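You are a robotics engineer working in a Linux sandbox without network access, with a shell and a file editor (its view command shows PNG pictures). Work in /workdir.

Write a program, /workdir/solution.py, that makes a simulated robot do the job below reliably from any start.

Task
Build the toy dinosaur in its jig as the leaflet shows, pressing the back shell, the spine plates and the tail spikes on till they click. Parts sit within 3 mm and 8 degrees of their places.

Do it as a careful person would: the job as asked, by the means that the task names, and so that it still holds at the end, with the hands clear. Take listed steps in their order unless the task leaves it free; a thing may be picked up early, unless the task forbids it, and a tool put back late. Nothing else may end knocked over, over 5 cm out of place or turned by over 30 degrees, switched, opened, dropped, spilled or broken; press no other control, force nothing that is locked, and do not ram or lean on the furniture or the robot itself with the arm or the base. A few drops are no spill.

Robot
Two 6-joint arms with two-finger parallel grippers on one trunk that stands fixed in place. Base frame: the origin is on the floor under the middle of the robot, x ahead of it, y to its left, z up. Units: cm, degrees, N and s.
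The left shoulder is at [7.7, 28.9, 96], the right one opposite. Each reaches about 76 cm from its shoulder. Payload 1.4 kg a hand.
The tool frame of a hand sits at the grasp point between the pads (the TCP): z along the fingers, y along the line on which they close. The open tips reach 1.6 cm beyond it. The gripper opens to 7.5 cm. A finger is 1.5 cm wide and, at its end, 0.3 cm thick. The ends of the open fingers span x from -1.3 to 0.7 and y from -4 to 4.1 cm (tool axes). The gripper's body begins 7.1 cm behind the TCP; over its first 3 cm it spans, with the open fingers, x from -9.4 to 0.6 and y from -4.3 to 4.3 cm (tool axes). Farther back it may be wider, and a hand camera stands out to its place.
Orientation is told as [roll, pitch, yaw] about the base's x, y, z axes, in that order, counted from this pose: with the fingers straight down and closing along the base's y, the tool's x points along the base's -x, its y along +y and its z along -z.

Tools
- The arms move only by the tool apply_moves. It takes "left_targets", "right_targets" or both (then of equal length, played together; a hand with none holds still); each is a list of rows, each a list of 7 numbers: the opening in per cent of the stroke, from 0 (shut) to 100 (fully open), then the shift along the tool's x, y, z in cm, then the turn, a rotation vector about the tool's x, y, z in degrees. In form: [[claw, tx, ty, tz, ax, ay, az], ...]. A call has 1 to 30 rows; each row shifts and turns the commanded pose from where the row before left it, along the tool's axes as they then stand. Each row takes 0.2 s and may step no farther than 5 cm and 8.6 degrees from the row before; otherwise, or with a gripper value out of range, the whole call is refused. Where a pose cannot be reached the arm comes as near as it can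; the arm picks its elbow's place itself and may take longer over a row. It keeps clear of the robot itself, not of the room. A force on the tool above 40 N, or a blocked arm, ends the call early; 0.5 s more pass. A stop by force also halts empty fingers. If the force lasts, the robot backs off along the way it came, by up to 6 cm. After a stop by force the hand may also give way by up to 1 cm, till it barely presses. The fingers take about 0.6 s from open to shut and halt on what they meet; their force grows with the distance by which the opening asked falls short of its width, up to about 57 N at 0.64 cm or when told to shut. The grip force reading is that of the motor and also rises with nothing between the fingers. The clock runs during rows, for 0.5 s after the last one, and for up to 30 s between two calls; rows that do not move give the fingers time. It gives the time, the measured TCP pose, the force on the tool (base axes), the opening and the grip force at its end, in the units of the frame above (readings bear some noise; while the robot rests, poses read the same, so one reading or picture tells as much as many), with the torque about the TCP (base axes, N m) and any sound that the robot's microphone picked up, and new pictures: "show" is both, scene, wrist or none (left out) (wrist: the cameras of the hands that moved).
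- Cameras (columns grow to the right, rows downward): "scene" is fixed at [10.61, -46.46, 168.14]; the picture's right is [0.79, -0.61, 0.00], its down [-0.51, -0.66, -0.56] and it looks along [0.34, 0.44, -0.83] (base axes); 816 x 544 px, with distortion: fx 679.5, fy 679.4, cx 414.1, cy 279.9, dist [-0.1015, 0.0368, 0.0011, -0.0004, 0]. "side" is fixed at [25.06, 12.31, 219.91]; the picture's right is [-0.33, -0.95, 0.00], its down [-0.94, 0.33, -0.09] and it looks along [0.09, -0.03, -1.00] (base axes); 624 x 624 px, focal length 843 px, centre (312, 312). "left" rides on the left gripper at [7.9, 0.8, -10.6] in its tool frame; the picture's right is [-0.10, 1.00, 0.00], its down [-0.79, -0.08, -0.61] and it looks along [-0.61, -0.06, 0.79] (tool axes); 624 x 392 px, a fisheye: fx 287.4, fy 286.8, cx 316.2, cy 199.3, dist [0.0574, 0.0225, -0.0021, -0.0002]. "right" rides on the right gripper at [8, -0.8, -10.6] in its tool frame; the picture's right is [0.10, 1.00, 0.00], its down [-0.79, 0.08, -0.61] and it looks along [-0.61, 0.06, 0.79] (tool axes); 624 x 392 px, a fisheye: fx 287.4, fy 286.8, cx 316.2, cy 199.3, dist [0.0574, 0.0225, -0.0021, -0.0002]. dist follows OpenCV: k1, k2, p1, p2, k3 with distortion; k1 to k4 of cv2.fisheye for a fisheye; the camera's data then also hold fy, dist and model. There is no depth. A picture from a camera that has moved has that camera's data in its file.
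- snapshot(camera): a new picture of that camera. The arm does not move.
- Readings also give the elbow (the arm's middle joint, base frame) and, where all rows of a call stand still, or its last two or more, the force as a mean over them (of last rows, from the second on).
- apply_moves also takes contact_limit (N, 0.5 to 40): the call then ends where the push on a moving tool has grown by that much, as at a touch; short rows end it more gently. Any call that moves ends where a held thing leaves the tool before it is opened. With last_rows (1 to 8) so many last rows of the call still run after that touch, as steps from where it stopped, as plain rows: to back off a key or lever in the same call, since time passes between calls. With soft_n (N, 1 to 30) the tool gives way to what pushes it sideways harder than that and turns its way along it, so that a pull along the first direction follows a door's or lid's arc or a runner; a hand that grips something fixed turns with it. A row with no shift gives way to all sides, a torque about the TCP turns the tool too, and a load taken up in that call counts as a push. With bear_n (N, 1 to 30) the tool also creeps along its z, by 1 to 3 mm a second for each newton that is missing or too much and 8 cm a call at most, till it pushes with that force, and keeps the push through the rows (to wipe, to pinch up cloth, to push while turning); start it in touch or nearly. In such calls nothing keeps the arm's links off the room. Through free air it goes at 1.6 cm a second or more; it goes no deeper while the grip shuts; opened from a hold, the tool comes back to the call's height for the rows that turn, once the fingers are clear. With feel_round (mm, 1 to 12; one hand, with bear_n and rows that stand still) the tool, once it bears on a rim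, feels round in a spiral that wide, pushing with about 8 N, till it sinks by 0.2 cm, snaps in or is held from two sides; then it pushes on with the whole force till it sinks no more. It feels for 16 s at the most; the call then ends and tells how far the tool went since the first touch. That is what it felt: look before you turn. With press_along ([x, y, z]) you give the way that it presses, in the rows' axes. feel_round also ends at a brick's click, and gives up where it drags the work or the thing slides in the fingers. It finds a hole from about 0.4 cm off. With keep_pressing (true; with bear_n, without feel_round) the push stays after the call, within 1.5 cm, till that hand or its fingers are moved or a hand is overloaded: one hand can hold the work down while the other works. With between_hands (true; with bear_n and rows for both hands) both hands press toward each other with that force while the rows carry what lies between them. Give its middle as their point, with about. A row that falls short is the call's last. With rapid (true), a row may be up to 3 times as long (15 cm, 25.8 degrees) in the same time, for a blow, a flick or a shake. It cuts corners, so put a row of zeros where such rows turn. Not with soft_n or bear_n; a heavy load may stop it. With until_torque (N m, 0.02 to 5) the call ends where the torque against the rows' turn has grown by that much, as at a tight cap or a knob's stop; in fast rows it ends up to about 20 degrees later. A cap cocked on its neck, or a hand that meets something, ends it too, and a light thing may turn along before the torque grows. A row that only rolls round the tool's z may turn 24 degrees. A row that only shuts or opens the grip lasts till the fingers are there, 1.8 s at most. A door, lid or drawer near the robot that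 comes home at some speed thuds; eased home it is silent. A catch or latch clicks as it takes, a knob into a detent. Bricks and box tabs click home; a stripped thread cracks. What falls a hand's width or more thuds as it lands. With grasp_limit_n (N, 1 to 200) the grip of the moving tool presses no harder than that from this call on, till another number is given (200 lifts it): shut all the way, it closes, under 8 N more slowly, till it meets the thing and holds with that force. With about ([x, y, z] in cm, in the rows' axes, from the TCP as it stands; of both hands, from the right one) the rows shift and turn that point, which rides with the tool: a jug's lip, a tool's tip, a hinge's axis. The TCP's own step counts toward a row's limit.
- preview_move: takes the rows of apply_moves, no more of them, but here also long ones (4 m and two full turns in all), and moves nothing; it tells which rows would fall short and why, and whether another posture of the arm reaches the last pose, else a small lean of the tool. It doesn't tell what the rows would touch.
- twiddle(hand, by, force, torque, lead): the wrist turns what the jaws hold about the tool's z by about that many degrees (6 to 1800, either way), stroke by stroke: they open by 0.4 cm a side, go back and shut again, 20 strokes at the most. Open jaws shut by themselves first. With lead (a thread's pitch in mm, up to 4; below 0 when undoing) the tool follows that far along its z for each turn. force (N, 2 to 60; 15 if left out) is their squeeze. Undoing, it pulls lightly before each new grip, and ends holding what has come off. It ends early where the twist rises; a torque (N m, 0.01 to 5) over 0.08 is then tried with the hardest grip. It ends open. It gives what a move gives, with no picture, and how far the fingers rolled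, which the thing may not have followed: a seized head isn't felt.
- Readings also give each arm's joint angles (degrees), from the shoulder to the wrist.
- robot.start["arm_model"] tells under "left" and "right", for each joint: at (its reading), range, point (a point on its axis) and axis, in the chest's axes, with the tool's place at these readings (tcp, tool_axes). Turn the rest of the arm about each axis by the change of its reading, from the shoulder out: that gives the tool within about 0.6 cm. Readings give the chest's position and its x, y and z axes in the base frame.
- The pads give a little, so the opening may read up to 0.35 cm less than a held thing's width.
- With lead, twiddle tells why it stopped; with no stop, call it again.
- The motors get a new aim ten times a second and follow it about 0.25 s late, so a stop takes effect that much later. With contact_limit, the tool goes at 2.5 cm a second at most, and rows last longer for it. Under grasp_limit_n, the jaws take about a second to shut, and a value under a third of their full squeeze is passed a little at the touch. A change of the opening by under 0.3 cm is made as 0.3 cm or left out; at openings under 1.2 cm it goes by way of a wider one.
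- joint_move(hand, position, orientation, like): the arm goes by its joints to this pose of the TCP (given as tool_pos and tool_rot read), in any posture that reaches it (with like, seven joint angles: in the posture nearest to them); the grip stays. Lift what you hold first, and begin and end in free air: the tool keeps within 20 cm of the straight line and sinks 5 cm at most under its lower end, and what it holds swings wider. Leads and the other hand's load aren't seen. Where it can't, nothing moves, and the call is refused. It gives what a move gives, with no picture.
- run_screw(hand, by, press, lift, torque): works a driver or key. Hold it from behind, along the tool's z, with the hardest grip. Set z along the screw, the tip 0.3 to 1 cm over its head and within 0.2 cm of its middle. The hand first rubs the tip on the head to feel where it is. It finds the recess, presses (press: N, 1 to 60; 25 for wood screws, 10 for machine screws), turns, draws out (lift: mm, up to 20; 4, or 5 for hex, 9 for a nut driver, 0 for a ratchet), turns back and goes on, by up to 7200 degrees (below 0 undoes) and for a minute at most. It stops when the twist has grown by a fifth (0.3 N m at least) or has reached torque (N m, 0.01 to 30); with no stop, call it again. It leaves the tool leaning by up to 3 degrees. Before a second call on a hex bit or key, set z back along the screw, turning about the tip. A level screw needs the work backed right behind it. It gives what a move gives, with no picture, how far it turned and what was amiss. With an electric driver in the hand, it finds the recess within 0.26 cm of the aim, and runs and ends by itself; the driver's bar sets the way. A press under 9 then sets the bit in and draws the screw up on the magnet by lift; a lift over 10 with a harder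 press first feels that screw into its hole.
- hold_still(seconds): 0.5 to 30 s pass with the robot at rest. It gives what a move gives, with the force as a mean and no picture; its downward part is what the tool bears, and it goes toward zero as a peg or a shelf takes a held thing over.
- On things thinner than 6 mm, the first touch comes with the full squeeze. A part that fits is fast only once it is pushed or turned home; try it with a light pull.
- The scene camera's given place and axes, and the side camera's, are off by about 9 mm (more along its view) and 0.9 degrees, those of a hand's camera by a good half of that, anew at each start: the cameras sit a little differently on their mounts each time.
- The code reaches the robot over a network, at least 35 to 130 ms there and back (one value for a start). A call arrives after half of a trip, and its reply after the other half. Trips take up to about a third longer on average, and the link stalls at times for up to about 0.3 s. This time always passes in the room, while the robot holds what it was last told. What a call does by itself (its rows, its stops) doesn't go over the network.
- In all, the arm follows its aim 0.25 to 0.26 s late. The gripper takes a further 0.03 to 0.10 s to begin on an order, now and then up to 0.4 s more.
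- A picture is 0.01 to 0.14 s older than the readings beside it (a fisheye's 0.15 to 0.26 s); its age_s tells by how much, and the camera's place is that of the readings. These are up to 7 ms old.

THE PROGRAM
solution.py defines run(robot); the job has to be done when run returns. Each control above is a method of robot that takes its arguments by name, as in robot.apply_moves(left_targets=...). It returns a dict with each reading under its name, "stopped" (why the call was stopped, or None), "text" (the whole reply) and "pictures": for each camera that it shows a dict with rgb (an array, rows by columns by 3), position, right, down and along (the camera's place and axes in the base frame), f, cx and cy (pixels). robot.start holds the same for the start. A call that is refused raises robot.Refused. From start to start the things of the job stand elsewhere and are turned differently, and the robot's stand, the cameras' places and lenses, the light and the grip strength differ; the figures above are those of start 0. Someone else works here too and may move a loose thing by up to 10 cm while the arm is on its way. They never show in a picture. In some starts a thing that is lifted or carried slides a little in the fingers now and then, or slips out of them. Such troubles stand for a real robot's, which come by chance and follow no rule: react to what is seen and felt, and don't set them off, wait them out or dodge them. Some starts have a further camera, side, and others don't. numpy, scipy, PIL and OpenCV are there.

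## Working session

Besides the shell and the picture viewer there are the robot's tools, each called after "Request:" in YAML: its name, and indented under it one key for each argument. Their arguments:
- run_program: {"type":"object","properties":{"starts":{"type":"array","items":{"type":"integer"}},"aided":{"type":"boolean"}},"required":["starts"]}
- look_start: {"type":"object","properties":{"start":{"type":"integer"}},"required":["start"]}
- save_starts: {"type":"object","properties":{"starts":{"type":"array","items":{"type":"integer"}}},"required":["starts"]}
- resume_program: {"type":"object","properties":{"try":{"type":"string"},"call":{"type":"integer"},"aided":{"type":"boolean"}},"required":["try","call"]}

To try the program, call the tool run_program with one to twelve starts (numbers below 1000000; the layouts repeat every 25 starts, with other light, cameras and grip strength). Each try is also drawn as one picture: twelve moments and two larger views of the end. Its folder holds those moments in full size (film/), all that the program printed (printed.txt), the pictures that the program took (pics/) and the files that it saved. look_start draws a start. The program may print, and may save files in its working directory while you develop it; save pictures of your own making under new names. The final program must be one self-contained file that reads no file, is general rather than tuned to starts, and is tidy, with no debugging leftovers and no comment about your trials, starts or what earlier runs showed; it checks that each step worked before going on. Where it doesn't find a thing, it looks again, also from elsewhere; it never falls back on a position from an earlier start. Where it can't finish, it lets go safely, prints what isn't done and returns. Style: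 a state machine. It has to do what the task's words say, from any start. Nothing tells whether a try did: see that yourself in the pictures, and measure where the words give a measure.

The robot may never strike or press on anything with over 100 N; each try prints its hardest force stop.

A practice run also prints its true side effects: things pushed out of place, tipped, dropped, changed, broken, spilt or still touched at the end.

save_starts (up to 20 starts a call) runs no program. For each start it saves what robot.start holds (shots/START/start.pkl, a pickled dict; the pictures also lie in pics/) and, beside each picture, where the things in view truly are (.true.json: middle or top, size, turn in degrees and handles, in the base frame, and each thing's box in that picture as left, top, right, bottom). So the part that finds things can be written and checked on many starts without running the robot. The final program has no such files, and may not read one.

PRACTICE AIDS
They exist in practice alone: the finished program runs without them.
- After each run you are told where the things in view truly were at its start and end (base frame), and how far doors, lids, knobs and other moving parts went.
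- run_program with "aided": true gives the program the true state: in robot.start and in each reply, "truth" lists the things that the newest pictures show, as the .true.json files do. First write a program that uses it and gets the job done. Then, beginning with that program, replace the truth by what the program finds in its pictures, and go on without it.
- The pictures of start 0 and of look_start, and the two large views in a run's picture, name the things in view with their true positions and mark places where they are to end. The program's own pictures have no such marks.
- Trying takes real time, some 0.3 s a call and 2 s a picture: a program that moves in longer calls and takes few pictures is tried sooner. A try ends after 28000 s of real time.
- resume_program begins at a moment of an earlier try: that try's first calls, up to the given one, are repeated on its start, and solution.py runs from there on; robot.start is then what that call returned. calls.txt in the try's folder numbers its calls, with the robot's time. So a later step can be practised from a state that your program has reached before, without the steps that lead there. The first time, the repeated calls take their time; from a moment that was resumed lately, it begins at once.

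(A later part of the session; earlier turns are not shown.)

```bash
cd /workdir && cat src/a_geometry.py src/b0_paints.py src/b1_models.py src/b2_leaflet.py
```

```text
"""Builds the toy dinosaur in its jig.

Units are cm, degrees, N and s; poses are 4 x 4 matrices. The "world" frame has
its origin on the mat under the jig's cradle, and the head end of the jig at +y.
"""
import collections
import functools
import itertools
import re

import cv2
import numpy as np
from scipy import ndimage
from scipy.spatial import ConvexHull


# ---------------------------------------------------------------- geometry

X, Y, Z = np.eye(3)
DOWN = np.diag([-1.0, 1, -1, 1])


def unit(v):
    v = np.asarray(v, float)
    return v / np.maximum(np.linalg.norm(v, axis=-1, keepdims=True), 1e-12)


def length(v):
    return float(np.linalg.norm(v))


def rotation(vector):
    """The matrix of a rotation vector given in degrees."""
    return cv2.Rodrigues(np.radians(np.asarray(vector, float)))[0]


def rotation_vector(rot):
    """The rotation vector of a matrix, in degrees."""
    axis = np.array([rot[2, 1] - rot[1, 2], rot[0, 2] - rot[2, 0], rot[1, 0] - rot[0, 1]]) / 2
    sine, cosine = length(axis), (np.trace(rot) - 1) / 2
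    if sine < 1e-4 and cosine < 0:
        return np.degrees(cv2.Rodrigues(np.ascontiguousarray(rot))[0].ravel())
    return axis * np.degrees(np.arctan2(sine, cosine)) / max(sine, 1e-12)


def pose(position=(0, 0, 0), rot=None):
    out = np.eye(4)
    out[:3, 3] = position
    if rot is not None:
        out[:3, :3] = rot
    return out


def turned(vector):
    return pose(rot=rotation(vector))


def inverse(frame):
    return np.linalg.inv(frame)


def carry(frame, points):
    """The points moved by a frame, or by each of several frames."""
    shift = frame[:3, 3] if frame.ndim == 2 else frame[:, None, :3, 3]
    return np.asarray(points, float) @ frame[..., :3, :3].swapaxes(-1, -2) + shift


def shifted(frame, shift):
    return pose(shift) @ frame


def twisted(frame, twist, pivot):
    """The frame shifted by twist[:3] and turned by twist[3:] about a world point."""
    rot = rotation(twist[3:])
    return pose(pivot + twist[:3] + rot @ (frame[:3, 3] - pivot), rot @ frame[:3, :3])


def twist_between(start, end, point=(0, 0, 0)):
    """Shift of a point riding on the frame, and turn, from start to end in world axes."""
    return np.r_[carry(end, point) - carry(start, point),
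                 rotation_vector(end[:3, :3] @ start[:3, :3].T)]


def blend(start, end, share):
    return twisted(start, twist_between(start, end) * share, start[:3, 3])


def angle_between(a, b):
    return float(np.degrees(np.arccos(np.clip(unit(a) @ unit(b), -1, 1))))


def turn_onto(a, b):
    """The least turn that lays one direction onto another."""
    axis = np.cross(a, b)
    return angle_between(a, b) * unit(axis if length(axis) > 1e-9 else np.cross(a, (0.6, 0.8, 0)))


def heading(vector):
    return float(np.degrees(np.arctan2(vector[1], vector[0])))


def stiffness(shift, turn, axes=None):
    """The weight matrix of a pose known to these spreads (cm, degrees) along given axes."""
    spread = np.r_[np.broadcast_to(shift, 3), np.broadcast_to(turn, 3)]
    basis = np.kron(np.eye(2), np.eye(3) if axes is None else axes)
    return basis @ np.diag(spread ** -2.0) @ basis.T


class Shape:
    """A union of painted convex pieces. Rims are outlines of faces that border on a hollow."""

    def __init__(self, pieces, rims=()):
        vertices, planes, edges, sides, paints = [], [], [], [], []
        for points, paint in pieces:
            hull = ConvexHull(points)
            first = sum(map(len, vertices))
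            face, corner = np.nonzero(hull.neighbors > np.arange(len(hull.simplices))[:, None])
            normals = hull.equations[np.c_[face, hull.neighbors[face, corner]], :3]
            bent = (normals[:, 0] * normals[:, 1]).sum(1) < 1 - 1e-9
            ends = hull.simplices[face[:, None], (corner[:, None] + [1, 2]) % 3]
            edges.append(ends[bent] + first)
            sides.append(normals[bent])
            paints.append(np.full(bent.sum(), paint))
            planes.append(np.unique(hull.equations.round(6), axis=0))
            vertices.append(np.asarray(points, float))
        self.paints = np.array([paint for _, paint in pieces])
        self.centres = np.array([(v.min(0) + v.max(0)) / 2 for v in vertices])
        self.radii = np.array([np.linalg.norm(v - c, axis=1).max()
                               for v, c in zip(vertices, self.centres)])
        most = max(map(len, planes))
        self.planes = np.array([np.resize(p, (most, 4)) for p in planes], np.float32)
        self.corners, self.breaks = np.vstack(vertices), np.cumsum([len(v) for v in vertices[:-1]], dtype=int)
        self.bounds = np.array([self.corners.min(0), self.corners.max(0)])
        self.centre = self.bounds.mean(0)
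        self.radius = np.linalg.norm(self.corners - self.centre, axis=1).max()
        solid_edges = sum(map(len, edges))
        for line, normal in rims:
            line = np.asarray(line, float)
            index = np.arange(len(line) - 1) + sum(map(len, vertices))
            away = unit(np.cross(np.diff(line, axis=0), normal))
            edges.append(np.c_[index, index + 1])
            sides.append(np.stack([np.broadcast_to(normal, away.shape), away], 1))
            paints.append(np.full(len(index), pieces[0][1]))
            vertices.append(line)
        self.vertices, self.edges = np.vstack(vertices), np.vstack(edges)
        self.sides, self.edge_paints = np.vstack(sides), np.concatenate(paints)
        self.is_rim = np.arange(len(self.edges)) >= solid_edges

    def skin(self):
        """Points along the edges, a few millimetres apart."""
        points = np.vstack([np.linspace(a, b, int(length(b - a) / 0.4) + 2)
                            for a, b in self.vertices[self.edges[~self.is_rim]]])
        points = points[np.argsort(-np.linalg.norm(points - self.centre, axis=1))]
        return points[np.unique((points * 12 / np.sqrt(8 * self.radius)).round(), axis=0, return_index=True)[1]]

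    def first_hit(self, eye, rays):
        """Distance to, and paint of, what each unit ray from the eye meets first."""
        depth, paint = np.full(len(rays), np.inf), np.full(len(rays), -1)
        to_centre = self.centres - eye
        ahead = rays @ to_centre.T
        spare = (to_centre ** 2).sum(1) - self.radii ** 2
        ray, piece = np.nonzero((spare < 0) | (ahead > 0) & (ahead ** 2 > spare))
        if len(ray):
            height = (self.planes[..., :3] @ eye + self.planes[..., 3]).astype(np.float32)[piece]
            slope = (self.planes[piece, :, :3] @ rays[ray, :, None].astype(np.float32))[..., 0]
            cross = -height / np.where(slope == 0, 1e-9, slope)
            enter = np.where(slope < 0, cross, -np.inf).max(1)
            leave = np.where(slope >= 0, cross, np.inf).min(1)
            hit = np.nonzero((enter < leave) & (enter > 0))[0]
            hit = hit[np.argsort(-enter[hit])]
            depth[ray[hit]], paint[ray[hit]] = enter[hit], self.paints[piece[hit]]
        return depth, paint

    def clearance(self, points, limit):
        """A lower bound of each point's distance from the shape, cut off at the limit."""
        out = np.full(len(points), float(limit))
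        apart = ((points[:, None] - self.centres) ** 2).sum(2)
        point, piece = np.nonzero(apart < (self.radii + limit) ** 2)
        if len(point):
            planes = self.planes[piece]
            height = (planes[..., :3] @ points[point, :, None].astype(np.float32))[..., 0]
            np.minimum.at(out, point, (height + planes[..., 3]).max(1))
        return out


class Body:
    """A shape at a pose. Fitting moves it about its pivot, held by its prior."""

    def __init__(self, shape, frame, name=""):
        self.shape, self.pose, self.name = shape, frame, name
        self.pivot = shape.centre
        self.prior = None

    @property
    def centre(self):
        return carry(self.pose, self.shape.centre)


# ---------------------------------------------------------------- colours

MAT, BLUE, WHITE, GREEN, TEAL, CREAM, YELLOW, ORANGE, RED, DARK, GLARE = range(11)
# Per paint, the corners of the region of log(red / green), log(blue / green) that it shows in any light.
PAINT_REGIONS = [
    [(0.15, -0.17), (0.21, -0.22), (0.23, -0.3), (0.17, -0.26)], [(-0.18, 0.23), (-0.15, 0.13), (-0.05, 0.08)],
    [(-0.03, 0.03), (0.05, -0.08), (0, -0.05)], [(-0.2, -0.17), (-0.55, -0.42), (-0.75, -0.75), (-0.11, -0.42)],
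    [(-0.2, -0.02), (-0.8, -0.11), (-0.8, -0.17), (-0.22, -0.13)], [(-0.01, -0.12), (0.05, -0.5), (0.16, -0.47)],
    [(0.11, -0.5), (0.15, -0.5), (0.19, -1.45), (0.13, -1.45)], [(0.32, -0.26), (0.48, -0.42), (0.6, -1), (0.48, -0.8)],
    [(0.35, -0.02), (1.15, -0.04), (1.15, -0.16)], [(-0.04, 0.06), (0.05, -0.06), (0, 0)]]
MAT_CHROMA = np.array([0.2, -0.24])


def chroma(rgb):
    logs = np.log(np.maximum(rgb, 0) + 10.0)
    return logs[..., ::2] - logs[..., 1:2]


def chroma_cells(values):
    return np.clip(np.asarray(values) * 100 + 150.5, 0, 300).astype(np.int32)


def make_paint_table(regions):
    table = []
    for corners in regions:
        outside = cv2.fillConvexPoly(np.ones((301, 301), np.uint8), cv2.convexHull(chroma_cells(corners)), 0)
        table.append(np.exp(-0.5 * (ndimage.distance_transform_edt(outside.T) / 4.5) ** 2))
    return np.array(table, np.float32)


PAINT_TABLE = make_paint_table(PAINT_REGIONS)
SHEEN_TABLE = make_paint_table([corners + [(0.03, 0)] * (paint in (GREEN, TEAL)) for paint, corners in enumerate(PAINT_REGIONS)])
LIKELIEST_PAINT = np.where(PAINT_TABLE.max(0) > 0.1, PAINT_TABLE.argmax(0), -1).astype(np.int8)


def glare(rgb):
    """How nearly colours are burnt out, as white and cream can be, from 0 to 1."""
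    return np.clip((np.minimum(rgb[..., 0], rgb[..., 1]) - 228) / 14, 0, 1) * (rgb[..., 2] > 190)


def paint_match(rgb, paint, sheen=0.0):
    """How well colours suit a paint, from 0 to 1. Glossy paint turns grey where it is seen aslant."""
    cells = chroma_cells(chroma(rgb))
    match = PAINT_TABLE[paint, cells[..., 0], cells[..., 1]]
    if sheen:
        match = np.maximum(match, sheen * SHEEN_TABLE[paint, cells[..., 0], cells[..., 1]] * (rgb.mean(-1) < 150))
    match = np.maximum(match, glare(rgb) * ((paint == WHITE) | (paint == CREAM)))
    return np.where(paint == DARK, match * np.clip((135 - rgb.mean(-1)) / 40, 0, 1), match)


# ---------------------------------------------------------------- shapes

def box(x0, x1, y0, y1, z0, z1):
    return np.array(list(itertools.product((x0, x1), (y0, y1), (z0, z1))), float)


def loft(rings, paint):
    return [(np.vstack(pair), paint) for pair in zip(rings, rings[1:])]


def circle(centre, radius, corners=12):
    """A level circle that runs clockwise, as the rim of a hole does."""
    angle = -np.linspace(0, 2 * np.pi, corners + 1)
    return np.asarray(centre, float) + radius * np.c_[np.cos(angle), np.sin(angle), 0 * angle]


def rectangle(x0, x1, y0, y1, z):
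    return np.array([(x0, y0, z), (x1, y0, z), (x1, y1, z), (x0, y1, z), (x0, y0, z)], float)


# Per level z of a finger: its back edge (x) and its inner and outer face (y).
FINGER_LEVELS = [(1.63, -0.42, 0, 0.36), (0.9, -1.05, 0, 0.47), (0.2, -1.62, 0, 0.58), (-0.52, -2.1, 0, 0.69),
                 (-2.33, -3.87, 0.14, 1.43), (-3.25, -4.7, 0.22, 1.8), (-4.15, -5.95, 0.3, 2.17),
                 (-5.9, -9.4, 0.45, 2.7)]
FINGERS = [Shape(loft([box(back, 0.42, side * inner, side * outer, z, z)[::2]
                       for z, back, inner, outer in FINGER_LEVELS], DARK)) for side in (1, -1)]
PALM = Shape([(box(-9.4, 0.6, -4.4, 4.4, -11, -6.9), DARK), (box(-9, 0.8, -6.4, 6.4, -7, -5.6), DARK)])


def gripper(tool, width):
    return [Body(FINGERS[0], tool @ pose(Y * width / 2), "finger"),
            Body(FINGERS[1], tool @ pose(-Y * width / 2), "finger"), Body(PALM, tool, "palm")]


def oval(a, b, power=2.0, corners=16):
    """A superellipse with these half axes, as rows of two coordinates."""
    angle = np.linspace(0, 2 * np.pi, corners, endpoint=False)
    ring = np.c_[np.cos(angle), np.sin(angle)].round(9)
    return np.sign(ring) * np.abs(ring) ** (2 / power) * [a, b]


def section(x, half_width, bottom, top, power=2.0, corners=16):
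    ring = oval(half_width, (top - bottom) / 2, power, corners) + [0, (top + bottom) / 2]
    return np.insert(ring, 0, x, axis=1)


def level(z, half_depth, half_width, power=2.0, corners=16, x=0.0, y=0.0):
    return np.insert(oval(half_depth, half_width, power, corners) + [x, y], 2, z, axis=1)


def stud(height, neck, reach, flange, thickness):
    """A flanged stud that stands out along -x."""
    return [(np.vstack([section(x, radius, height - radius, height + radius) for x in ends]), GREEN)
            for radius, ends in ((neck, (0.05, -reach)), (flange, (-reach, -reach - thickness)))]


def boss(x, z, paint):
    return np.vstack([level(h, 0.93, 0.48, 2.9, 12, x) for h in (z, z - 1.2)]), paint


def slot(x, z):
    return rectangle(x - 0.43, x + 0.43, -0.18, 0.18, z)[::-1], Z


def mirrored(points):
    return [np.asarray(points, float) * [x, y, 1] for x in (1, -1) for y in (1, -1)]


def flat(points, z=0.0):
    return np.insert(np.asarray(points, float), 2, z, axis=1)


def make_bench():
    """Jig, mat and racks. The origin lies on the mat under the cradle; the head end is +y."""
    jig = [(box(-2.6, 2.6, -6.87, 6.87, 1, 3.8), WHITE), (box(-5.44, 5.44, -19.46, 15.96, 0, 1), BLUE),
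           (box(-4.71, -3.3, 10.22, 14.23, 1, 1.01), WHITE), (box(-4.71, -3.3, -18.02, -14.01, 1, 1.01), WHITE)]
    jig_rims = [(rectangle(-2.6, 2.6, -6.87, 6.87, 3.8), Z)]
    for half, y0, y1 in ((1.65, 11.04, 13.51), (2.19, -17.99, -14.33)):
        jig.append((box(-half, half, y0, y1, 1, 4.2), WHITE))
        jig += [(box(side * half, side * (half - 0.35), y0, y1, 4.2, 4.69), WHITE) for side in (1, -1)]
        top = rectangle(0.35 - half, half - 0.35, y0, y1, 4.2)
        jig_rims += [(top[:2], Z), (top[2:4], Z)]
    racks = [(3.5, 11.98, -42.75, -23.77), (-3, 0, -40.75, -24.76)]
    rack_rims = [(rectangle(*rack, 1.2), Z) for rack in racks]
    rack_rims += [(circle((-1.5, -38.76 + 4 * k, 1.2), 0.26), Z) for k in range(4)]
    mat = [(box(*MAT_EDGES, TABLE_Z, 0), MAT), (box(-17.04, -15.61, -45.78, -36.77, 0, 0.01), WHITE)]
    return [Body(Shape(jig, jig_rims), np.eye(4), "jig"), Body(Shape(mat), np.eye(4), "mat"),
            Body(Shape([(box(*rack, 0, 1.2), WHITE) for rack in racks], rack_rims), np.eye(4), "racks")]


def make_leaflet(leeway=(0, 0, 0)):
    """The leaflet on its stand, swollen by a leeway. The origin is the middle of its lower edge."""
    corners = np.vstack([box(0, 20, -21, 21, 0, 0.5), box(15, 15.5, -21, 21, 26.5, 26.5)])
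    return Shape([(np.vstack([corners + shift for shift in mirrored(leeway)]), WHITE)])


def make_belly():
    """The origin is the middle of the top face; x runs along the shell."""
    stations = [(4.37, 2.71, 2.6), (5.22, 2.6, 2.42), (5.98, 2.25, 2.24), (6.54, 1.79, 1.87), (6.8, 1.24, 1.38)]
    notch = 0.88

    def wall(x, width, depth, z):
        return x, width * (1 - (z / depth) ** 3.8) ** (1 / 3.8), -z

    keel = [wall(*s, notch + (s[2] - notch) * share) for s in stations for share in (0, 0.3, 0.6, 0.85, 0.97)]
    edge = [(3.61, 2.71, 2.6)] + stations
    corner = [wall(*s, z) for s in edge for z in (0, notch)] + [*box(3.61, 6.8, 0.51, 0.51, -notch, 0)[::1]]
    pieces = [np.vstack(mirrored(keel)), box(-2.79, 2.79, -2.7, 2.7, -notch, 0), *mirrored(corner)]
    middle = [(2.11, 0), (2.11, 2.34), (2.79, 2.34), (2.79, 2.7), (0, 2.7)]
    end = [(3.61, 2.34), (4.39, 2.34), (4.39, 1.09), (6.44, 1.09), (6.44, 0.51), (6.8, 0.51),
           *[s[:2] for s in edge[::-1]], (3.61, 2.34)]
    rims = [(line[::way], Z) for face in (middle, end) for line, way in zip(mirrored(flat(face)), (1, -1, -1, 1))]
    rims += [(circle(centre, 0.23), Z) for centre in mirrored((*PEG, 0))]
    return Shape([(piece, CREAM) for piece in pieces], rims)


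def make_back():
    """The origin is the middle of the face that meets the belly."""
    plan = np.vstack(mirrored(flat([(0.675, 1), (0.778, 0.957), (0.937, 0.718), (0.985, 0.533), (1, 0.4)])))
    rings = [plan * [a, b, 0] + Z * z for z, a, b in ((0, 6.79, 2.68), (0.78, 6.8, 2.66), (1.56, 6.53, 2.52),
                                                      (2.27, 5.93, 2.0), (3.05, 4.12, 1.3), (3.5, 2.13, 0.43))]
    pegs = [(np.vstack([level(z, 0.2, 0.2, 2, 8, x, y) for z in (0.1, -0.6)]), TEAL)
            for x, y, _ in mirrored((*PEG, 0))]
    return Shape(loft(rings[:4], TEAL) + [(np.vstack(rings[3:]), TEAL)] + pegs
                 + [boss(*s, TEAL) for s in BACK_SLOTS], [slot(*s) for s in BACK_SLOTS])


def make_leg():
    """The origin lies under the flat inner face; x points to the toes."""
    rings = [level(z, a, b, 2.6, 20, a) for z, a, b in (
        (0, 0.96, 1.14), (0.1, 0.98, 1.18), (1.39, 0.77, 0.89), (2.33, 0.8, 0.97), (3.56, 0.885, 1.29),
        (4.67, 0.885, 1.29), (5.35, 0.705, 0.98), (5.7, 0.39, 0.4))]
    return Shape([(np.vstack(rings[a:b]), GREEN) for a, b in ((0, 3), (2, 4), (3, 6), (5, 8))]
                 + stud(4.35, 0.35, 0.54, 0.62, 0.21))


def make_head():
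    """The origin lies under the face that carries the stud; x points to the snout."""
    rings = [section(*s, 2.83, 20) for s in (
        (0, 1.19, 0, 2.58), (2.08, 1.0, 0.32, 2.42), (3.63, 0.865, 0.38, 2.12), (4.89, 1.07, 0, 2.24),
        (6.41, 0.915, 0.05, 1.75), (7.48, 0.63, 0.15, 1.27), (7.81, 0.24, 0.44, 0.97))]
    return Shape([(np.vstack(rings[a:b]), GREEN) for a, b in ((0, 2), (1, 3), (2, 4), (3, 5), (4, 7))]
                 + stud(1.05, 0.45, 0.52, 0.775, 0.2) + [boss(*NECK_SLOT, GREEN)], [slot(*NECK_SLOT)])


def make_tail():
    """The origin lies under the face that carries the stud; x points to the club."""
    rings = [section(*s, 20) for s in (
        (0, 1.185, 0, 2.59, 2.85), (3.23, 1.005, 0.03, 2.14, 2.85), (6.21, 0.825, 0.04, 1.57, 2.85),
        (7.27, 1.595, 0, 1.45, 4.8), (11.22, 1.595, 0, 1.47, 4.8), (12.07, 0.7, 0.37, 1.13, 4.8),
        (12.19, 0.25, 0.51, 0.93, 4.8))]
    return Shape([(np.vstack(rings[a:b]), GREEN) for a, b in ((0, 3), (2, 4), (3, 7))]
                 + stud(1.05, 0.45, 0.52, 0.775, 0.2) + [boss(*s, GREEN) for s in TAIL_SLOTS],
                 [slot(*s) for s in TAIL_SLOTS] + [(circle(hole, 0.225), Z) for hole in CLUB_HOLES])


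def make_plate(half_width, height, paint):
    """The origin is the middle of the shoulder over the tab; x runs along the plate."""
    edge = [(0.7, 0.15, 0), (half_width, 0.15, 0.466 * height), (0.16, 0.15, height)]
    face = [(0.64, 0.25, 0.06), (half_width - 0.08, 0.25, 0.466 * height), (0.11, 0.25, height - 0.08)]
    return Shape([(np.vstack(mirrored(edge + face)), paint), (box(-0.4, 0.4, -0.15, 0.15, -0.7, 0.1), paint)])


def make_spike():
    """The origin is the middle of the shoulder over the pin."""
    body = np.vstack([level(z, r, r) for z, r in ((0, 0.6), (0.9, 0.6), (2.58, 0.15))])
    return Shape([(body, CREAM), (np.vstack([level(z, 0.2, 0.2, 2, 8) for z in (0.1, -0.63)]), CREAM)])


TABLE_Z = -0.8
MAT_EDGES = (-17.46, 15.42, -47.21, 38.73)
TABLE_EDGES = (-21, 45, -66, 54)
WALL = Body(Shape([(box(-70, 70, -80, -66, -5, 80), WHITE)]), np.eye(4), "wall")
TRAY = Body(Shape([(box(5.5, 50, 46.5, 110, 30, 48), DARK)]), np.eye(4), "tray")
PEG = (1.3, 1.6)
BACK_SLOTS = [(4.8, 3.12), (2.4, 3.52), (0, 3.62), (-2.4, 3.52), (-4.8, 3.12)]
NECK_SLOT = (1.71, 2.68)
TAIL_SLOTS = [(1.61, 2.6), (4.3, 2.14)]
CLUB_HOLES = [(x, y, 1.41) for x in (8.11, 10.51) for y in (0.9, -0.9)]
SHAPES = {"belly": make_belly(), "back": make_back(), "leg": make_leg(), "head": make_head(),
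          "tail": make_tail(), "spike": make_spike(), "small plate": make_plate(0.94, 1.89, YELLOW),
          "medium plate": make_plate(1.05, 2.45, ORANGE), "large plate": make_plate(1.1, 2.96, RED)}
COUNTS = {"belly": 1, "back": 1, "leg": 4, "head": 1, "tail": 1, "spike": 4,
          "small plate": 4, "medium plate": 3, "large plate": 1}
PLATES = [kind for kind in SHAPES if "plate" in kind]
# The directions, in a part's own axes, that can point down while it lies loose.
RESTS = {"belly": [-Z, Z], "back": [-Z, (0, 0.74, 0.67), (0, -0.74, 0.67)],
         "leg": [-Z, (1, 0, 0.04), (-0.45, 0.89, -0.03), (-0.45, -0.89, -0.03), (0, 1, -0.03), (0, -1, -0.03),
                 (-0.98, 0, -0.2)],
         "head": [-Z, (0.03, 1, 0), (0.03, -1, 0), (0.19, 0, 0.98)],
         "tail": [-Z, (-0.05, 1, 0), (-0.05, -1, 0), (0.13, 0, 0.99)],
         "spike": [X, (0.966, 0, 0.258)], **{kind: [Y] for kind in PLATES}}


def twins(kind):
    """The turns of a part about its own z that leave it looking the same."""
    return [turned(Z * angle) for angle in ((0,) if kind in ("leg", "head", "tail") else (0, 180))]


def mismatch(kind, frame, other):
    """By how many cm and degrees two poses of a part differ."""
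    turn = min(length(twist_between(frame @ twin, other)[3:]) for twin in twins(kind))
    return (length(twist_between(frame, other, SHAPES[kind].centre)[:3]),
            angle_between(frame[:3, 2], other[:3, 2]) if kind == "spike" else turn)


class Part(Body):
    """A piece of the toy. It lies loose, is held, or sits in a site."""

    def __init__(self, kind, frame):
        super().__init__(SHAPES[kind], frame, kind)
        self.paint = self.shape.paints[0]
        self.site = None
        self.lies_flat = False
        self.quality = 0.0

    @property
    def fixed(self):
        return self.site is not None and self.site.done

    def move_to(self, frame, site=None):
        if self.site is not None:
            self.site.part, self.site.done = None, False
        self.pose, self.site, self.lies_flat = frame, site, False
        if site is not None:
            site.part = self


# ---------------------------------------------------------------- what the leaflet shows

# Per kind of part, how it goes home: the point of it that has to be steered, the heights over its seat at
# which it meets a rim, the height at which it is clear of everything there, and by how much it stands off
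# along its own x in between.
Entry = collections.namedtuple("Entry", "key gates clear aside")
ENTRIES = {"belly": Entry((0, 0, -2), (0.6,), 1.5, 0), "leg": Entry((-0.3, 0, 4.35), (1.15,), 4.9, 0.6),
           "head": Entry((-0.3, 0, 1.05), (1.4,), 1.7, 0.5), "tail": Entry((-0.3, 0, 1.05), (1.4,), 1.7, 0.5),
           "back": Entry((0, 0, -0.6), (0.95, 0.62), 2.0, 0), "spike": Entry((0, 0, -0.63), (0.65,), 0.63, 0),
           **{kind: Entry((0, 0, -0.7), (0.72,), 0.7, 0) for kind in PLATES}}


class Site:
    """A place for a part: on the bench, or on the part that sits in another site."""

    def __init__(self, name, kind, host, position, yaw=0, snaps=False):
        self.name, self.kind, self.host, self.snaps = name, kind, host, snaps
        self.local = pose(position, rotation(Z * yaw))
        self.part, self.done = None, False

    @property
    def pose(self):
        if self.host is None:
            return self.local
        return (self.host.pose if self.host.part is None else self.host.part.pose) @ self.local

    def takes(self, kind):
        """Whether a part of this kind can be put here now. Any plate stands in any slot."""
        fits = kind == self.kind or kind in PLATES and self.kind in (None, *PLATES)
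        return fits and self.part is None and (self.host is None or self.host.done)


def make_steps():
    """The leaflet's steps, each a list of sites that may be filled in any order."""
    small, medium, large = PLATES
    belly = Site("belly shell", "belly", None, (0, 0, 5.87), 90)
    legs = [Site("leg", "leg", belly, (x, 2.75 * side, -4.87), 90 * side) for x in (3.2, -3.2) for side in (1, -1)]
    head = Site("head", "head", belly, (6.85, 0, -1.67))
    tail = Site("tail", "tail", belly, (-6.85, 0, -1.67), 180)
    back = Site("back shell", "back", belly, (0, 0, 0), snaps=True)
    ridge = [Site(kind + " on the back", kind, back, (x, 0, z), snaps=True)
             for (x, z), kind in zip(BACK_SLOTS, (small, medium, large, medium, small))]
    ends = [Site(f"{kind} on the {host.name}", kind, host, (x, 0, z), snaps=True)
            for (x, z), kind, host in zip([NECK_SLOT, *TAIL_SLOTS], (small, medium, small), (head, tail, tail))]
    spikes = [Site("tail spike", "spike", tail, hole, snaps=True) for hole in CLUB_HOLES]
    return [[belly], legs, [head, tail], [back], ridge, ends, spikes]


def make_rack_slots():
    return [Site("rack", None, None, (x, -25.76 - 5 * k, 1.2), 90) for x in (5, 10.5) for k in range(4)]
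```

```bash
cd /workdir && cat src/c_fitting.py src/g_scene.py
```

```text
# ---------------------------------------------------------------- pictures and fitting

LENS_CIRCLE = 345
EDGE_SWELL = 0.3
MODEL_ERROR = 0.02


class View:
    """One picture of a hand camera, with the camera's pose in the world."""

    def __init__(self, picture, frame, balance=(0.0, 0.0)):
        rgb = picture["rgb"].astype(np.float32)
        balanced = (rgb + 10) * np.exp(-np.insert(balance, 1, 0.0)).astype(np.float32) - 10
        self.image = balanced + np.maximum(rgb - balanced, 0) * np.clip((rgb - 225) / 30, 0, 1)
        self.focal = np.array([picture["f"], picture.get("fy", picture["f"])])
        self.middle = np.array([picture["cx"], picture["cy"]])
        self.bend = np.r_[picture["dist"][3::-1], 1.0]
        self.size = np.array(self.image.shape[1::-1])
        self.pose = frame
        self.pivot = np.array([0.0, 0.0, 13.0])
        self.prior = None
        self.riders = []

    @property
    def eye(self):
        return self.pose[:3, 3]

    @property
    def blockers(self):
        """The bodies that ride with the camera, placed in the world."""
        return [Body(rider.shape, self.pose @ rider.pose) for rider in self.riders]

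    def project(self, points):
        local = (points - self.eye) @ self.pose[:3, :3]
        across = np.maximum(np.hypot(local[..., 0], local[..., 1]), 1e-9)
        angle = np.minimum(np.arctan2(across, local[..., 2]), 1.5)
        scale = angle * np.polyval(self.bend, angle ** 2) / across
        return local[..., :2] * scale[..., None] * self.focal + self.middle

    def rays(self, pixels):
        flat = (np.asarray(pixels, float) - self.middle) / self.focal
        radius = np.maximum(np.linalg.norm(flat, axis=-1, keepdims=True), 1e-9)
        angle = radius
        for _ in range(8):
            angle = radius / np.polyval(self.bend, angle ** 2)
        return np.concatenate([flat / radius * np.sin(angle), np.cos(angle)], -1) @ self.pose[:3, :3].T

    def on_level(self, pixels, height):
        rays = self.rays(pixels)
        return self.eye + rays * ((height - self.eye[2]) / np.minimum(rays[..., 2:], -1e-3))

    def contains(self, pixels, margin=4):
        inside = ((pixels > margin) & (pixels < self.size - 1 - margin)).all(-1)
        return inside & (np.linalg.norm(pixels - self.size / 2, axis=-1) < LENS_CIRCLE - margin)

    def faces(self, body, within=55):
        return length(body.centre - self.eye) < within and self.contains(self.project(body.centre), -15)

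    def sample(self, pixels):
        pixels = pixels.astype(np.float32)
        return cv2.remap(self.image, pixels[..., 0], pixels[..., 1], cv2.INTER_LINEAR,
                         borderMode=cv2.BORDER_REPLICATE)

    def covered_by(self, bodies):
        """The pixels that the bodies' silhouettes cover."""
        canvas = np.zeros(self.image.shape[:2], np.uint8)
        for body in bodies:
            fill_silhouette(canvas, body.shape, self.project(carry(body.pose, body.shape.corners)))
        return canvas

    def open_pixels(self):
        """The pixels that neither the hand nor the lens's rim hides."""
        pixels = np.mgrid[:self.size[0], :self.size[1]].T
        return self.contains(pixels, 1) & (cv2.dilate(self.covered_by(self.blockers), np.ones((7, 7))) == 0)

    def paints(self):
        """The likeliest paint of each pixel, or -1."""
        smooth = cv2.GaussianBlur(self.image, (0, 0), 0.6)
        cells = chroma_cells(chroma(smooth))
        return np.where(glare(smooth) > 0.5, GLARE, LIKELIEST_PAINT[cells[..., 0], cells[..., 1]])


def fill_silhouette(canvas, shape, pixels):
    for piece in np.split((np.clip(pixels, -3000, 3000) * 8).astype(np.int32), shape.breaks):
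        cv2.fillConvexPoly(canvas, cv2.convexHull(piece), 1, shift=3)
    return canvas


def first_hit(bodies, eye, rays):
    """Distance, paint and index of the body that each ray meets first."""
    depth, paint, which = np.full(len(rays), np.inf), np.full(len(rays), -1), np.full(len(rays), -1)
    for index, body in enumerate(bodies):
        to_centre = body.centre - eye
        ahead, spare = rays @ to_centre, to_centre @ to_centre - body.shape.radius ** 2
        near = np.nonzero((spare < 0) | (ahead > 0) & (ahead ** 2 > spare))[0]
        if len(near):
            met, colour = body.shape.first_hit(carry(inverse(body.pose), eye), rays[near] @ body.pose[:3, :3])
            first = met < depth[near]
            near = near[first]
            depth[near], paint[near], which[near] = met[first], colour[first], index
    return depth, paint, which


class Outline:
    """The points of a body's contour that a view should show, and the edges found near them."""

    def __init__(self, view, body, scene, most=400):
        self.view, self.body, shape = view, body, body.shape
        eye = carry(inverse(body.pose), view.eye)
        start, end = shape.vertices[shape.edges[:, 0]], shape.vertices[shape.edges[:, 1]]
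        facing = ((eye - start)[:, None] * shape.sides).sum(2) > 0
        edge = np.nonzero(np.where(shape.is_rim, facing[:, 0], facing[:, 0] != facing[:, 1]))[0]
        start, end = start[edge], end[edge]
        spans = np.cumsum(np.linalg.norm(unit(start - eye) - unit(end - eye), axis=1)) * view.focal[0]
        self.spacing = max(1.5, spans[-1] / (3 * most))
        marks = np.arange(self.spacing / 2, spans[-1], self.spacing)
        slot = np.searchsorted(spans, marks)
        share = 1 - (spans[slot] - marks) / np.diff(spans, prepend=0)[slot]
        edge, along = edge[slot], (end - start)[slot]
        points = start[slot] + along * share[:, None]
        rim = shape.is_rim[edge]
        outward = unit(np.cross(along, points - eye))
        hint = np.where(rim[:, None], shape.sides[edge, 1], shape.sides[edge].sum(1))
        outward *= np.sign((outward * hint).sum(1))[:, None]
        outward = outward @ body.pose[:3, :3].T

        world = carry(body.pose, points)
        keep = np.nonzero(view.contains(view.project(world)))[0]
        keep = keep[self._visible(world[keep], outward[keep], rim[keep], shape.edge_paints[edge[keep]], scene)]
        if len(keep) > most:
            self.spacing *= len(keep) / most
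            keep = keep[np.linspace(0, len(keep) - 1, most).astype(int)]
        self.points, self.edge, self.share, self.rim = points[keep], edge[keep], share[keep], rim[keep]
        self.paint = shape.edge_paints[self.edge]
        self.pixels = view.project(world[keep])
        tangent = unit(view.project(world[keep] + 0.01 * unit(along[keep]) @ body.pose[:3, :3].T) - self.pixels)
        normals = tangent[:, ::-1] * [1, -1]
        push = view.project(world[keep] + 0.01 * outward[keep]) - self.pixels
        self.normals = normals * np.sign((normals * push).sum(1))[:, None]
        self.swell = 0.0
        self.support = np.zeros(len(keep))

    def __len__(self):
        return len(self.points)

    def _visible(self, world, outward, rim, paint, scene):
        eye = self.view.eye
        distance = np.linalg.norm(world - eye, axis=1)
        pixel = distance / self.view.focal[0]
        step = outward * (np.where(rim, 0.8, 1.6) * pixel)[:, None]
        bodies = [self.body] + [b for b in scene if b is not self.body] + self.view.blockers
        hits = first_hit(bodies, eye, unit(np.vstack([world - step, world + step]) - eye))
        (near, far), (own_paint, other_paint), (owner, other) = (h.reshape(2, -1) for h in hits)
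        slack = 0.12 + 6 * pixel
        clear = (owner == 0) & (own_paint == paint) & (far > distance - slack)
        return clear & np.where(rim, (near > distance - slack) & (other == 0) & (other_paint == paint),
                                (other_paint != paint) & (near > distance - 3 * slack))

    def search(self, reach):
        """Finds the likeliest edges within reach (pixels) along each normal."""
        step = 0.5 if reach <= 8 else 1.0
        gap = int(round(2 / step))
        offsets = np.arange(-reach - 3, reach + 3.01, step)
        line = self.pixels[:, None] + offsets[:, None] * self.normals[:, None]
        side = (self.normals[:, ::-1] * [1, -1])[:, None]
        profile = sum(self.view.sample(line + k * side) for k in (-1, 0, 1)) / 3
        slope = ndimage.gaussian_filter1d(profile, 0.8 / step, axis=1, order=1) / step
        inner, outer = np.roll(profile, gap, 1), np.roll(profile, -gap, 1)
        grey = slope.mean(2)
        strength = np.sqrt(0.5 * grey ** 2 + 2 * ((slope - grey[..., None]) ** 2).sum(2))
        contrast = strength / ((inner + outer).mean(2) / 2 + 25)
        within, beyond = paint_match(inner, self.paint[:, None], 0.6), paint_match(outer, self.paint[:, None])
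        score = contrast ** 2 / (contrast ** 2 + 0.03 ** 2) * np.where(
            self.rim[:, None], within * (grey < 0), within * (1 - 0.8 * beyond))
        before, after = np.roll(strength, 1, 1), np.roll(strength, -1, 1)
        score *= (strength > before) & (strength >= after) & (np.abs(offsets) <= reach)
        score *= self.view.contains(line, 1)
        best = np.argsort(-score, axis=1)[:, :3]
        refined = offsets + step * np.clip((after - before) / np.maximum(
            4 * strength - 2 * (before + after), 1e-6), -0.5, 0.5)
        self.found = np.take_along_axis(refined, best, 1)
        self.scores = np.take_along_axis(score, best, 1)

    def equations(self, spread):
        """World points, their pixel gradients, the misses and the weights at this spread."""
        view, world = self.view, carry(self.body.pose, self.points)
        pixels = view.project(world + 1e-3 * np.vstack([np.zeros(3), np.eye(3)])[:, None])
        across = ((pixels - self.pixels) * self.normals).sum(2)
        gradient = (across[1:] - across[0]).T * 1e3
        misses = self.found - (across[0] + self.swell * ~self.rim)[:, None]
        spread = np.hypot(spread, MODEL_ERROR * np.linalg.norm(gradient, axis=1))
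        odds = self.scores * np.exp(-0.5 * (misses / spread[:, None]) ** 2)
        self.support = odds.max(1)
        total = odds.sum(1) + 1e-12
        weight = total / (total + 0.15) * min(self.spacing, 8) / 8 / (0.45 * spread) ** 2
        return world, gradient, (odds * misses).sum(1) / total, weight


def adjust(outlines, free, spread):
    """One Gauss-Newton step on the free views and bodies. Returns their joint weight matrix."""
    size = 6 * len(free)
    normal, rhs = np.eye(size + len(outlines)) * 1e-6, np.zeros(size + len(outlines))
    slots = {id(item): 6 * k for k, item in enumerate(free)}
    for k, outline in enumerate(outlines):
        world, gradient, miss, weight = outline.equations(spread)
        columns, blocks = [size + k], [~outline.rim[:, None]]
        for item, sign in ((outline.body, 1), (outline.view, -1)):
            if id(item) in slots:
                lever = np.radians(np.cross(world - carry(item.pose, item.pivot), gradient))
                columns += range(slots[id(item)], slots[id(item)] + 6)
                blocks += [sign * gradient, sign * lever]
        jacobian = np.hstack(blocks)
        normal[np.ix_(columns, columns)] += jacobian.T @ (jacobian * weight[:, None])
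        rhs[columns] += jacobian.T @ (miss * weight)
        normal[size + k, size + k] += EDGE_SWELL ** -2
        rhs[size + k] -= outline.swell * EDGE_SWELL ** -2
    for k, item in enumerate(free):
        expected, weights = item.prior
        normal[6 * k:6 * k + 6, 6 * k:6 * k + 6] += weights
        rhs[6 * k:6 * k + 6] += weights @ twist_between(item.pose, expected, item.pivot)
    step = np.linalg.solve(normal, rhs)
    for k, item in enumerate(free):
        item.pose = twisted(item.pose, step[6 * k:6 * k + 6], carry(item.pose, item.pivot))
    for k, outline in enumerate(outlines):
        outline.swell += step[size + k]
    return normal


def fit(pairs, free, scene, reaches=(10, 4), most=400):
    """Moves the free views and bodies till each (view, body) pair's contour lies on the edges."""
    for reach in reaches:
        outlines = [o for o in (Outline(view, body, scene, most) for view, body in pairs) if len(o)]
        for outline in outlines:
            outline.search(reach)
        for spread in np.geomspace(0.6 * reach, max(0.8, 0.12 * reach), 6):
            normal = adjust(outlines, free, spread)
    covariance = np.linalg.inv(normal)
    for k, item in enumerate(free):
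        item.covariance = covariance[6 * k:6 * k + 6, 6 * k:6 * k + 6]
    return outlines


def support(outlines, body=None):
    """The share of the expected contour that the pictures bear out."""
    chosen = [o for o in outlines if body is None or o.body is body]
    return sum(o.support.sum() * o.spacing for o in chosen) / max(sum(len(o) * o.spacing for o in chosen), 20)


def pan_onto(view, bodies, scene, reach):
    """Turns the view by the shift of the whole picture that puts most contour on edges."""
    outlines = [o for o in (Outline(view, body, scene, 150) for body in bodies) if len(o)]
    if not outlines:
        return
    for outline in outlines:
        outline.search(reach)
    normals, found, pixels = (np.vstack([getattr(o, key) for o in outlines]) for key in ("normals", "found", "pixels"))
    scores = np.vstack([o.scores * o.spacing for o in outlines])
    shifts = np.array(list(itertools.product(np.arange(-reach, reach + 1, 2.0), repeat=2)))
    votes = (scores * np.exp(-0.5 * ((found - (shifts @ normals.T)[..., None]) / 4) ** 2)).max(2).sum(1)
    middle = pixels.mean(0)
    turn = np.degrees(np.cross(view.rays(middle + shifts[votes.argmax()]), view.rays(middle)))
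    view.pose = twisted(view.pose, np.r_[0, 0, 0, turn], view.eye)


# ---------------------------------------------------------------- the scene

def neutral_balance(rgb):
    """The colour cast of a picture, judged by its nearly grey parts."""
    rgb = rgb[::3, ::3].reshape(-1, 3).astype(float)
    colours, cast = chroma(rgb[(rgb.mean(1) > 90) & (rgb.mean(1) < 235)]), np.zeros(2)
    for radius in (0.2, 0.12, 0.07, 0.05):
        near = np.linalg.norm(colours - cast, axis=1) < radius
        if near.sum() > 50:
            cast = np.median(colours[near], 0)
    return cast


def rough_jig_position(pictures, bench):
    """Where the jig's origin lies in the base frame, roughly, by the colours of mat and jig."""
    cell, height = 0.5, 72.8
    ground = flat(np.mgrid[0:90:cell, -95:95:cell].reshape(2, -1).T, height)
    patch = flat(np.mgrid[-22:22:cell, -54:46:cell].reshape(2, -1).T, 0)
    painted = first_hit(bench, 500 * Z, unit(patch - 500 * Z))[1].reshape(88, 200)
    score = 0
    for picture in pictures:
        view = View(picture, camera_pose(picture), neutral_balance(picture["rgb"]))
        pixels = view.project(ground).reshape(180, 380, 2)
        colours = view.sample(pixels)
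        seen = view.contains(pixels) & (colours.mean(2) > 70)
        for paint, weight in ((MAT, 1), (BLUE, 3)):
            match = ((paint_match(colours, paint) - 0.3) * seen).astype(np.float32)
            score += weight * cv2.matchTemplate(match, (painted == paint) - np.float32(0.3), cv2.TM_CCORR)
    x, y = np.unravel_index(np.argmax(score), score.shape)
    return np.array([x * cell + 22, y * cell - 95 + 54, height])


def leaflet_pose(views):
    """The pose that puts the leaflet's dark picture, seen from above, where the views show it."""
    def on_page(*rows):
        spots = np.vstack([np.linspace(*row) for row in rows])
        return np.c_[0.5 * spots[:, 1], -spots[:, 0], 0.866 * spots[:, 1]]

    dark = on_page(((1.5, 2.8), (18.7, 2.8), 8), ((1.5, 7.5), (18.7, 7.5), 8), ((-16.8, 5.9), (-4.5, 2.6), 5),
                   ((1.4, 4), (1.4, 6.5), 3), ((18.8, 4), (18.8, 6.5), 3))
    light = on_page(((1.5, 1.8), (18.7, 1.8), 8), ((1.5, 8.5), (18.7, 8.5), 8), ((-16.8, 4.4), (-6, 1.8), 5),
                    ((0.4, 4), (0.4, 6.5), 3), ((19.8, 4), (19.8, 6.5), 3))
    shades = [np.where(v.open_pixels, np.log(v.image.mean(2) + 10), np.nan).astype(np.float32) for v in views]
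    best = np.array([22.0, 0, 0])
    for span in ((9, 14, 12), (1, 1.2, 2)):
        tries = best + np.array(list(itertools.product(*map(np.linspace, -np.array(span), span, (25, 31, 11)))))
        frames = np.array([pose((x, y, TABLE_Z), rotation(Z * yaw)) for x, y, yaw in tries])
        score = 0
        for view, shade in zip(views, shades):
            a, b = (cv2.remap(shade, view.project(carry(frames, points)).astype(np.float32), None,
                              cv2.INTER_NEAREST, borderValue=np.nan) for points in (light, dark))
            score += np.nansum(np.clip(a - b, -0.5, 0.5), axis=1)
        best = tries[np.argmax(score)]
    return frames[np.argmax(score)] if score.max() > 12 else None


class Scene:
    """What is known of the table and the things on it."""

    def __init__(self):
        self.bench = make_bench()
        self.leaflet = Body(make_leaflet((4.5, 6, 0)), pose((20, -2, TABLE_Z)), "leaflet")
        self.fixtures = [self.leaflet, WALL, TRAY]
        self.parts, self.last_seen = [], []
        self.steps = make_steps()
        self.sites = [*itertools.chain(*self.steps), *make_rack_slots()]

    def bodies(self, *without):
        return [*self.bench, *self.fixtures, *(part for part in self.parts if part not in without)]

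    def missing(self):
        return [kind for kind, count in COUNTS.items() if sum(part.name == kind for part in self.parts) < count]

    def overlaps(self, part):
        skin = carry(part.pose, part.shape.skin)
        return any(other.shape.clearance(carry(inverse(other.pose), skin), 0).min() < -0.35
                   for other in self.bodies(part) if other is not self.bench[1])

    def ground(self, points):
        """The height of the table or the bench under each point."""
        eye = 2000 * Z
        rays = unit(np.atleast_2d(points) - eye)
        return np.maximum(eye[2] + rays[:, 2] * first_hit(self.bench, eye, rays)[0], TABLE_Z).round(1)

    def resting(self, part):
        """The nearest poses in which a part lies flat, one for each level under it."""
        down = max((part.pose[:3, :3] @ unit(d) for d in RESTS[part.name]), key=lambda d: -d[2])
        frame = twisted(part.pose, np.r_[0, 0, 0, turn_onto(down, -Z)], part.centre)
        skin, bottom = carry(frame, part.shape.skin), carry(frame, part.shape.corners)[:, 2].min()
        return [shifted(frame, Z * (h - bottom)) for h in np.unique(self.ground(skin[skin[:, 2] < bottom + 0.5]))]

    def measure(self, part, views, reaches=(8, 4), most=150):
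        """Fits a loose part to the views. Returns how well they bear that out."""
        pairs, bodies, rests = [(v, part) for v in views if v.faces(part)], self.bodies(), self.resting(part)
        part.prior = (blend(rests[0], rests[-1], 0.5), stiffness([1, 1, 0.5 if len(rests) > 1 else 0.2], [5, 5, 15]))
        outlines = fit(pairs, [part], bodies, reaches, most)
        part.lies_flat = False
        for rest in self.resting(part):
            twist = twist_between(part.pose, rest, part.pivot)
            if abs(twist[2]) < 0.3 and length(twist[3:]) < 3.5:
                part.prior, part.lies_flat = (rest, stiffness([1, 1, 0.015], [0.4, 0.4, 15])), True
                outlines = fit(pairs, [part], bodies, (5, 3), most)
                break
        return support(outlines)

    def locate(self, view, bodies):
        """Fits the view to the bench. Returns how well the picture bears that out."""
        pairs, start = [(view, body) for body in self.bench], view.pose
        spread = np.sqrt(np.diag(np.linalg.inv(view.prior[1])))
        if spread.max() < 0.5:
            quality = support(fit(pairs, [view], bodies, (8, 4)))
            if quality > 0.45:
                return quality
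        view.pose = start
        pan_onto(view, self.bench, bodies, 50)
        return support(fit(pairs, [view], bodies, (20, 10, 5, 4)))

    def expectation(self, part):
        """The prior of a part's pose: its height and tilt follow from what it rests on."""
        if part.site is not None:
            seat = part.site.pose
            drift = twist_between(seat, part.pose, part.pivot) * [1, 1, 0, 0, 0, 1]
            return twisted(seat, drift, carry(seat, part.pivot)), stiffness([0.12, 0.12, 0.03], 1.5)
        if part.lies_flat:
            rest = min(self.resting(part), key=lambda frame: length(twist_between(frame, part.pose)[:3]))
            return rest, stiffness([0.4, 0.4, 0.015], [0.4, 0.4, 5])
        return part.pose, stiffness([0.3, 0.3, 0.08], 3)

    def look(self, arm, *parts):
        """Takes a picture, and corrects by it the poses of the hand and of these parts."""
        view, bodies = arm.view(), self.bodies(arm.held)
        if arm.held is not None:
            view.riders.append(Body(arm.held.shape, inverse(arm.mount) @ arm.grasp))
        view.quality = self.locate(view, bodies)
        before = [part.pose for part in parts]
        for part in parts:
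            part.prior = self.expectation(part)
            part.quality = support(fit([(view, part)], [part], bodies, (10, 5)))
        seen = [part for part in parts if part.quality > (0.6 if part.fixed else 0.4)]
        if seen:
            outlines = fit([(view, body) for body in self.bench + seen], [view, *seen], bodies, (4, 3))
            view.quality = support(outlines)
        for part, frame in zip(parts, before):
            part.pose = part.pose if part in seen else frame
        prior = arm.pose  # dev
        if view.quality > 0.45:
            arm.calibration.learn(view.pose @ inverse(arm.mount), view.covariance)
        note(' look#%d %.2f' % (pictures(), view.quality), show(twist_between(prior, arm.pose)), *('| %s %.2f %s' % (p.name, p.quality, show(twist_between(f, p.pose, p.pivot))) for p, f in zip(parts, before)))  # dev
        return view

    def forget(self, part):
        self.last_seen.append(part.centre * [1, 1, 0])
        part.move_to(part.pose)
        self.parts.remove(part)

    def is_gone(self, view, part):
        """Whether a view plainly shows that a part is not where it was."""
        pixels = np.argwhere(cv2.erode(view.covered_by([part]), np.ones((3, 3))) & view.open_pixels)[:, ::-1]
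        if len(pixels) < 60:
            return False
        pixels = pixels[::len(pixels) // 200 + 1]
        pixels = pixels[first_hit([part, *self.bodies(part)], view.eye, view.rays(pixels))[2] == 0]
        return len(pixels) > 40 and paint_match(view.sample(pixels[None])[0], part.paint).mean() < 0.2

    def review(self, view, *without):
        """Forgets the loose parts that have been moved. Returns whether there were any."""
        gone = [part for part in self.parts
                if part not in without and not part.fixed and view.faces(part, 35) and self.is_gone(view, part)]
        for part in gone:
            note('GONE', part.name, part.centre)  # dev
            self.forget(part)
        return bool(gone)

    def balance_colours(self, arm, view):
        """Sets a camera's colour balance by the mat in one of its pictures."""
        points = flat(np.mgrid[-16:15:1.5, -46:38:1.5].reshape(2, -1).T)
        pixels = view.project(points)
        seen = view.contains(pixels) & (first_hit(self.bench + view.blockers, view.eye, unit(points - view.eye))[1] == MAT)
        arm.balance = arm.balance + np.median(chroma(view.sample(pixels[None, seen])[0]), 0) - MAT_CHROMA
```

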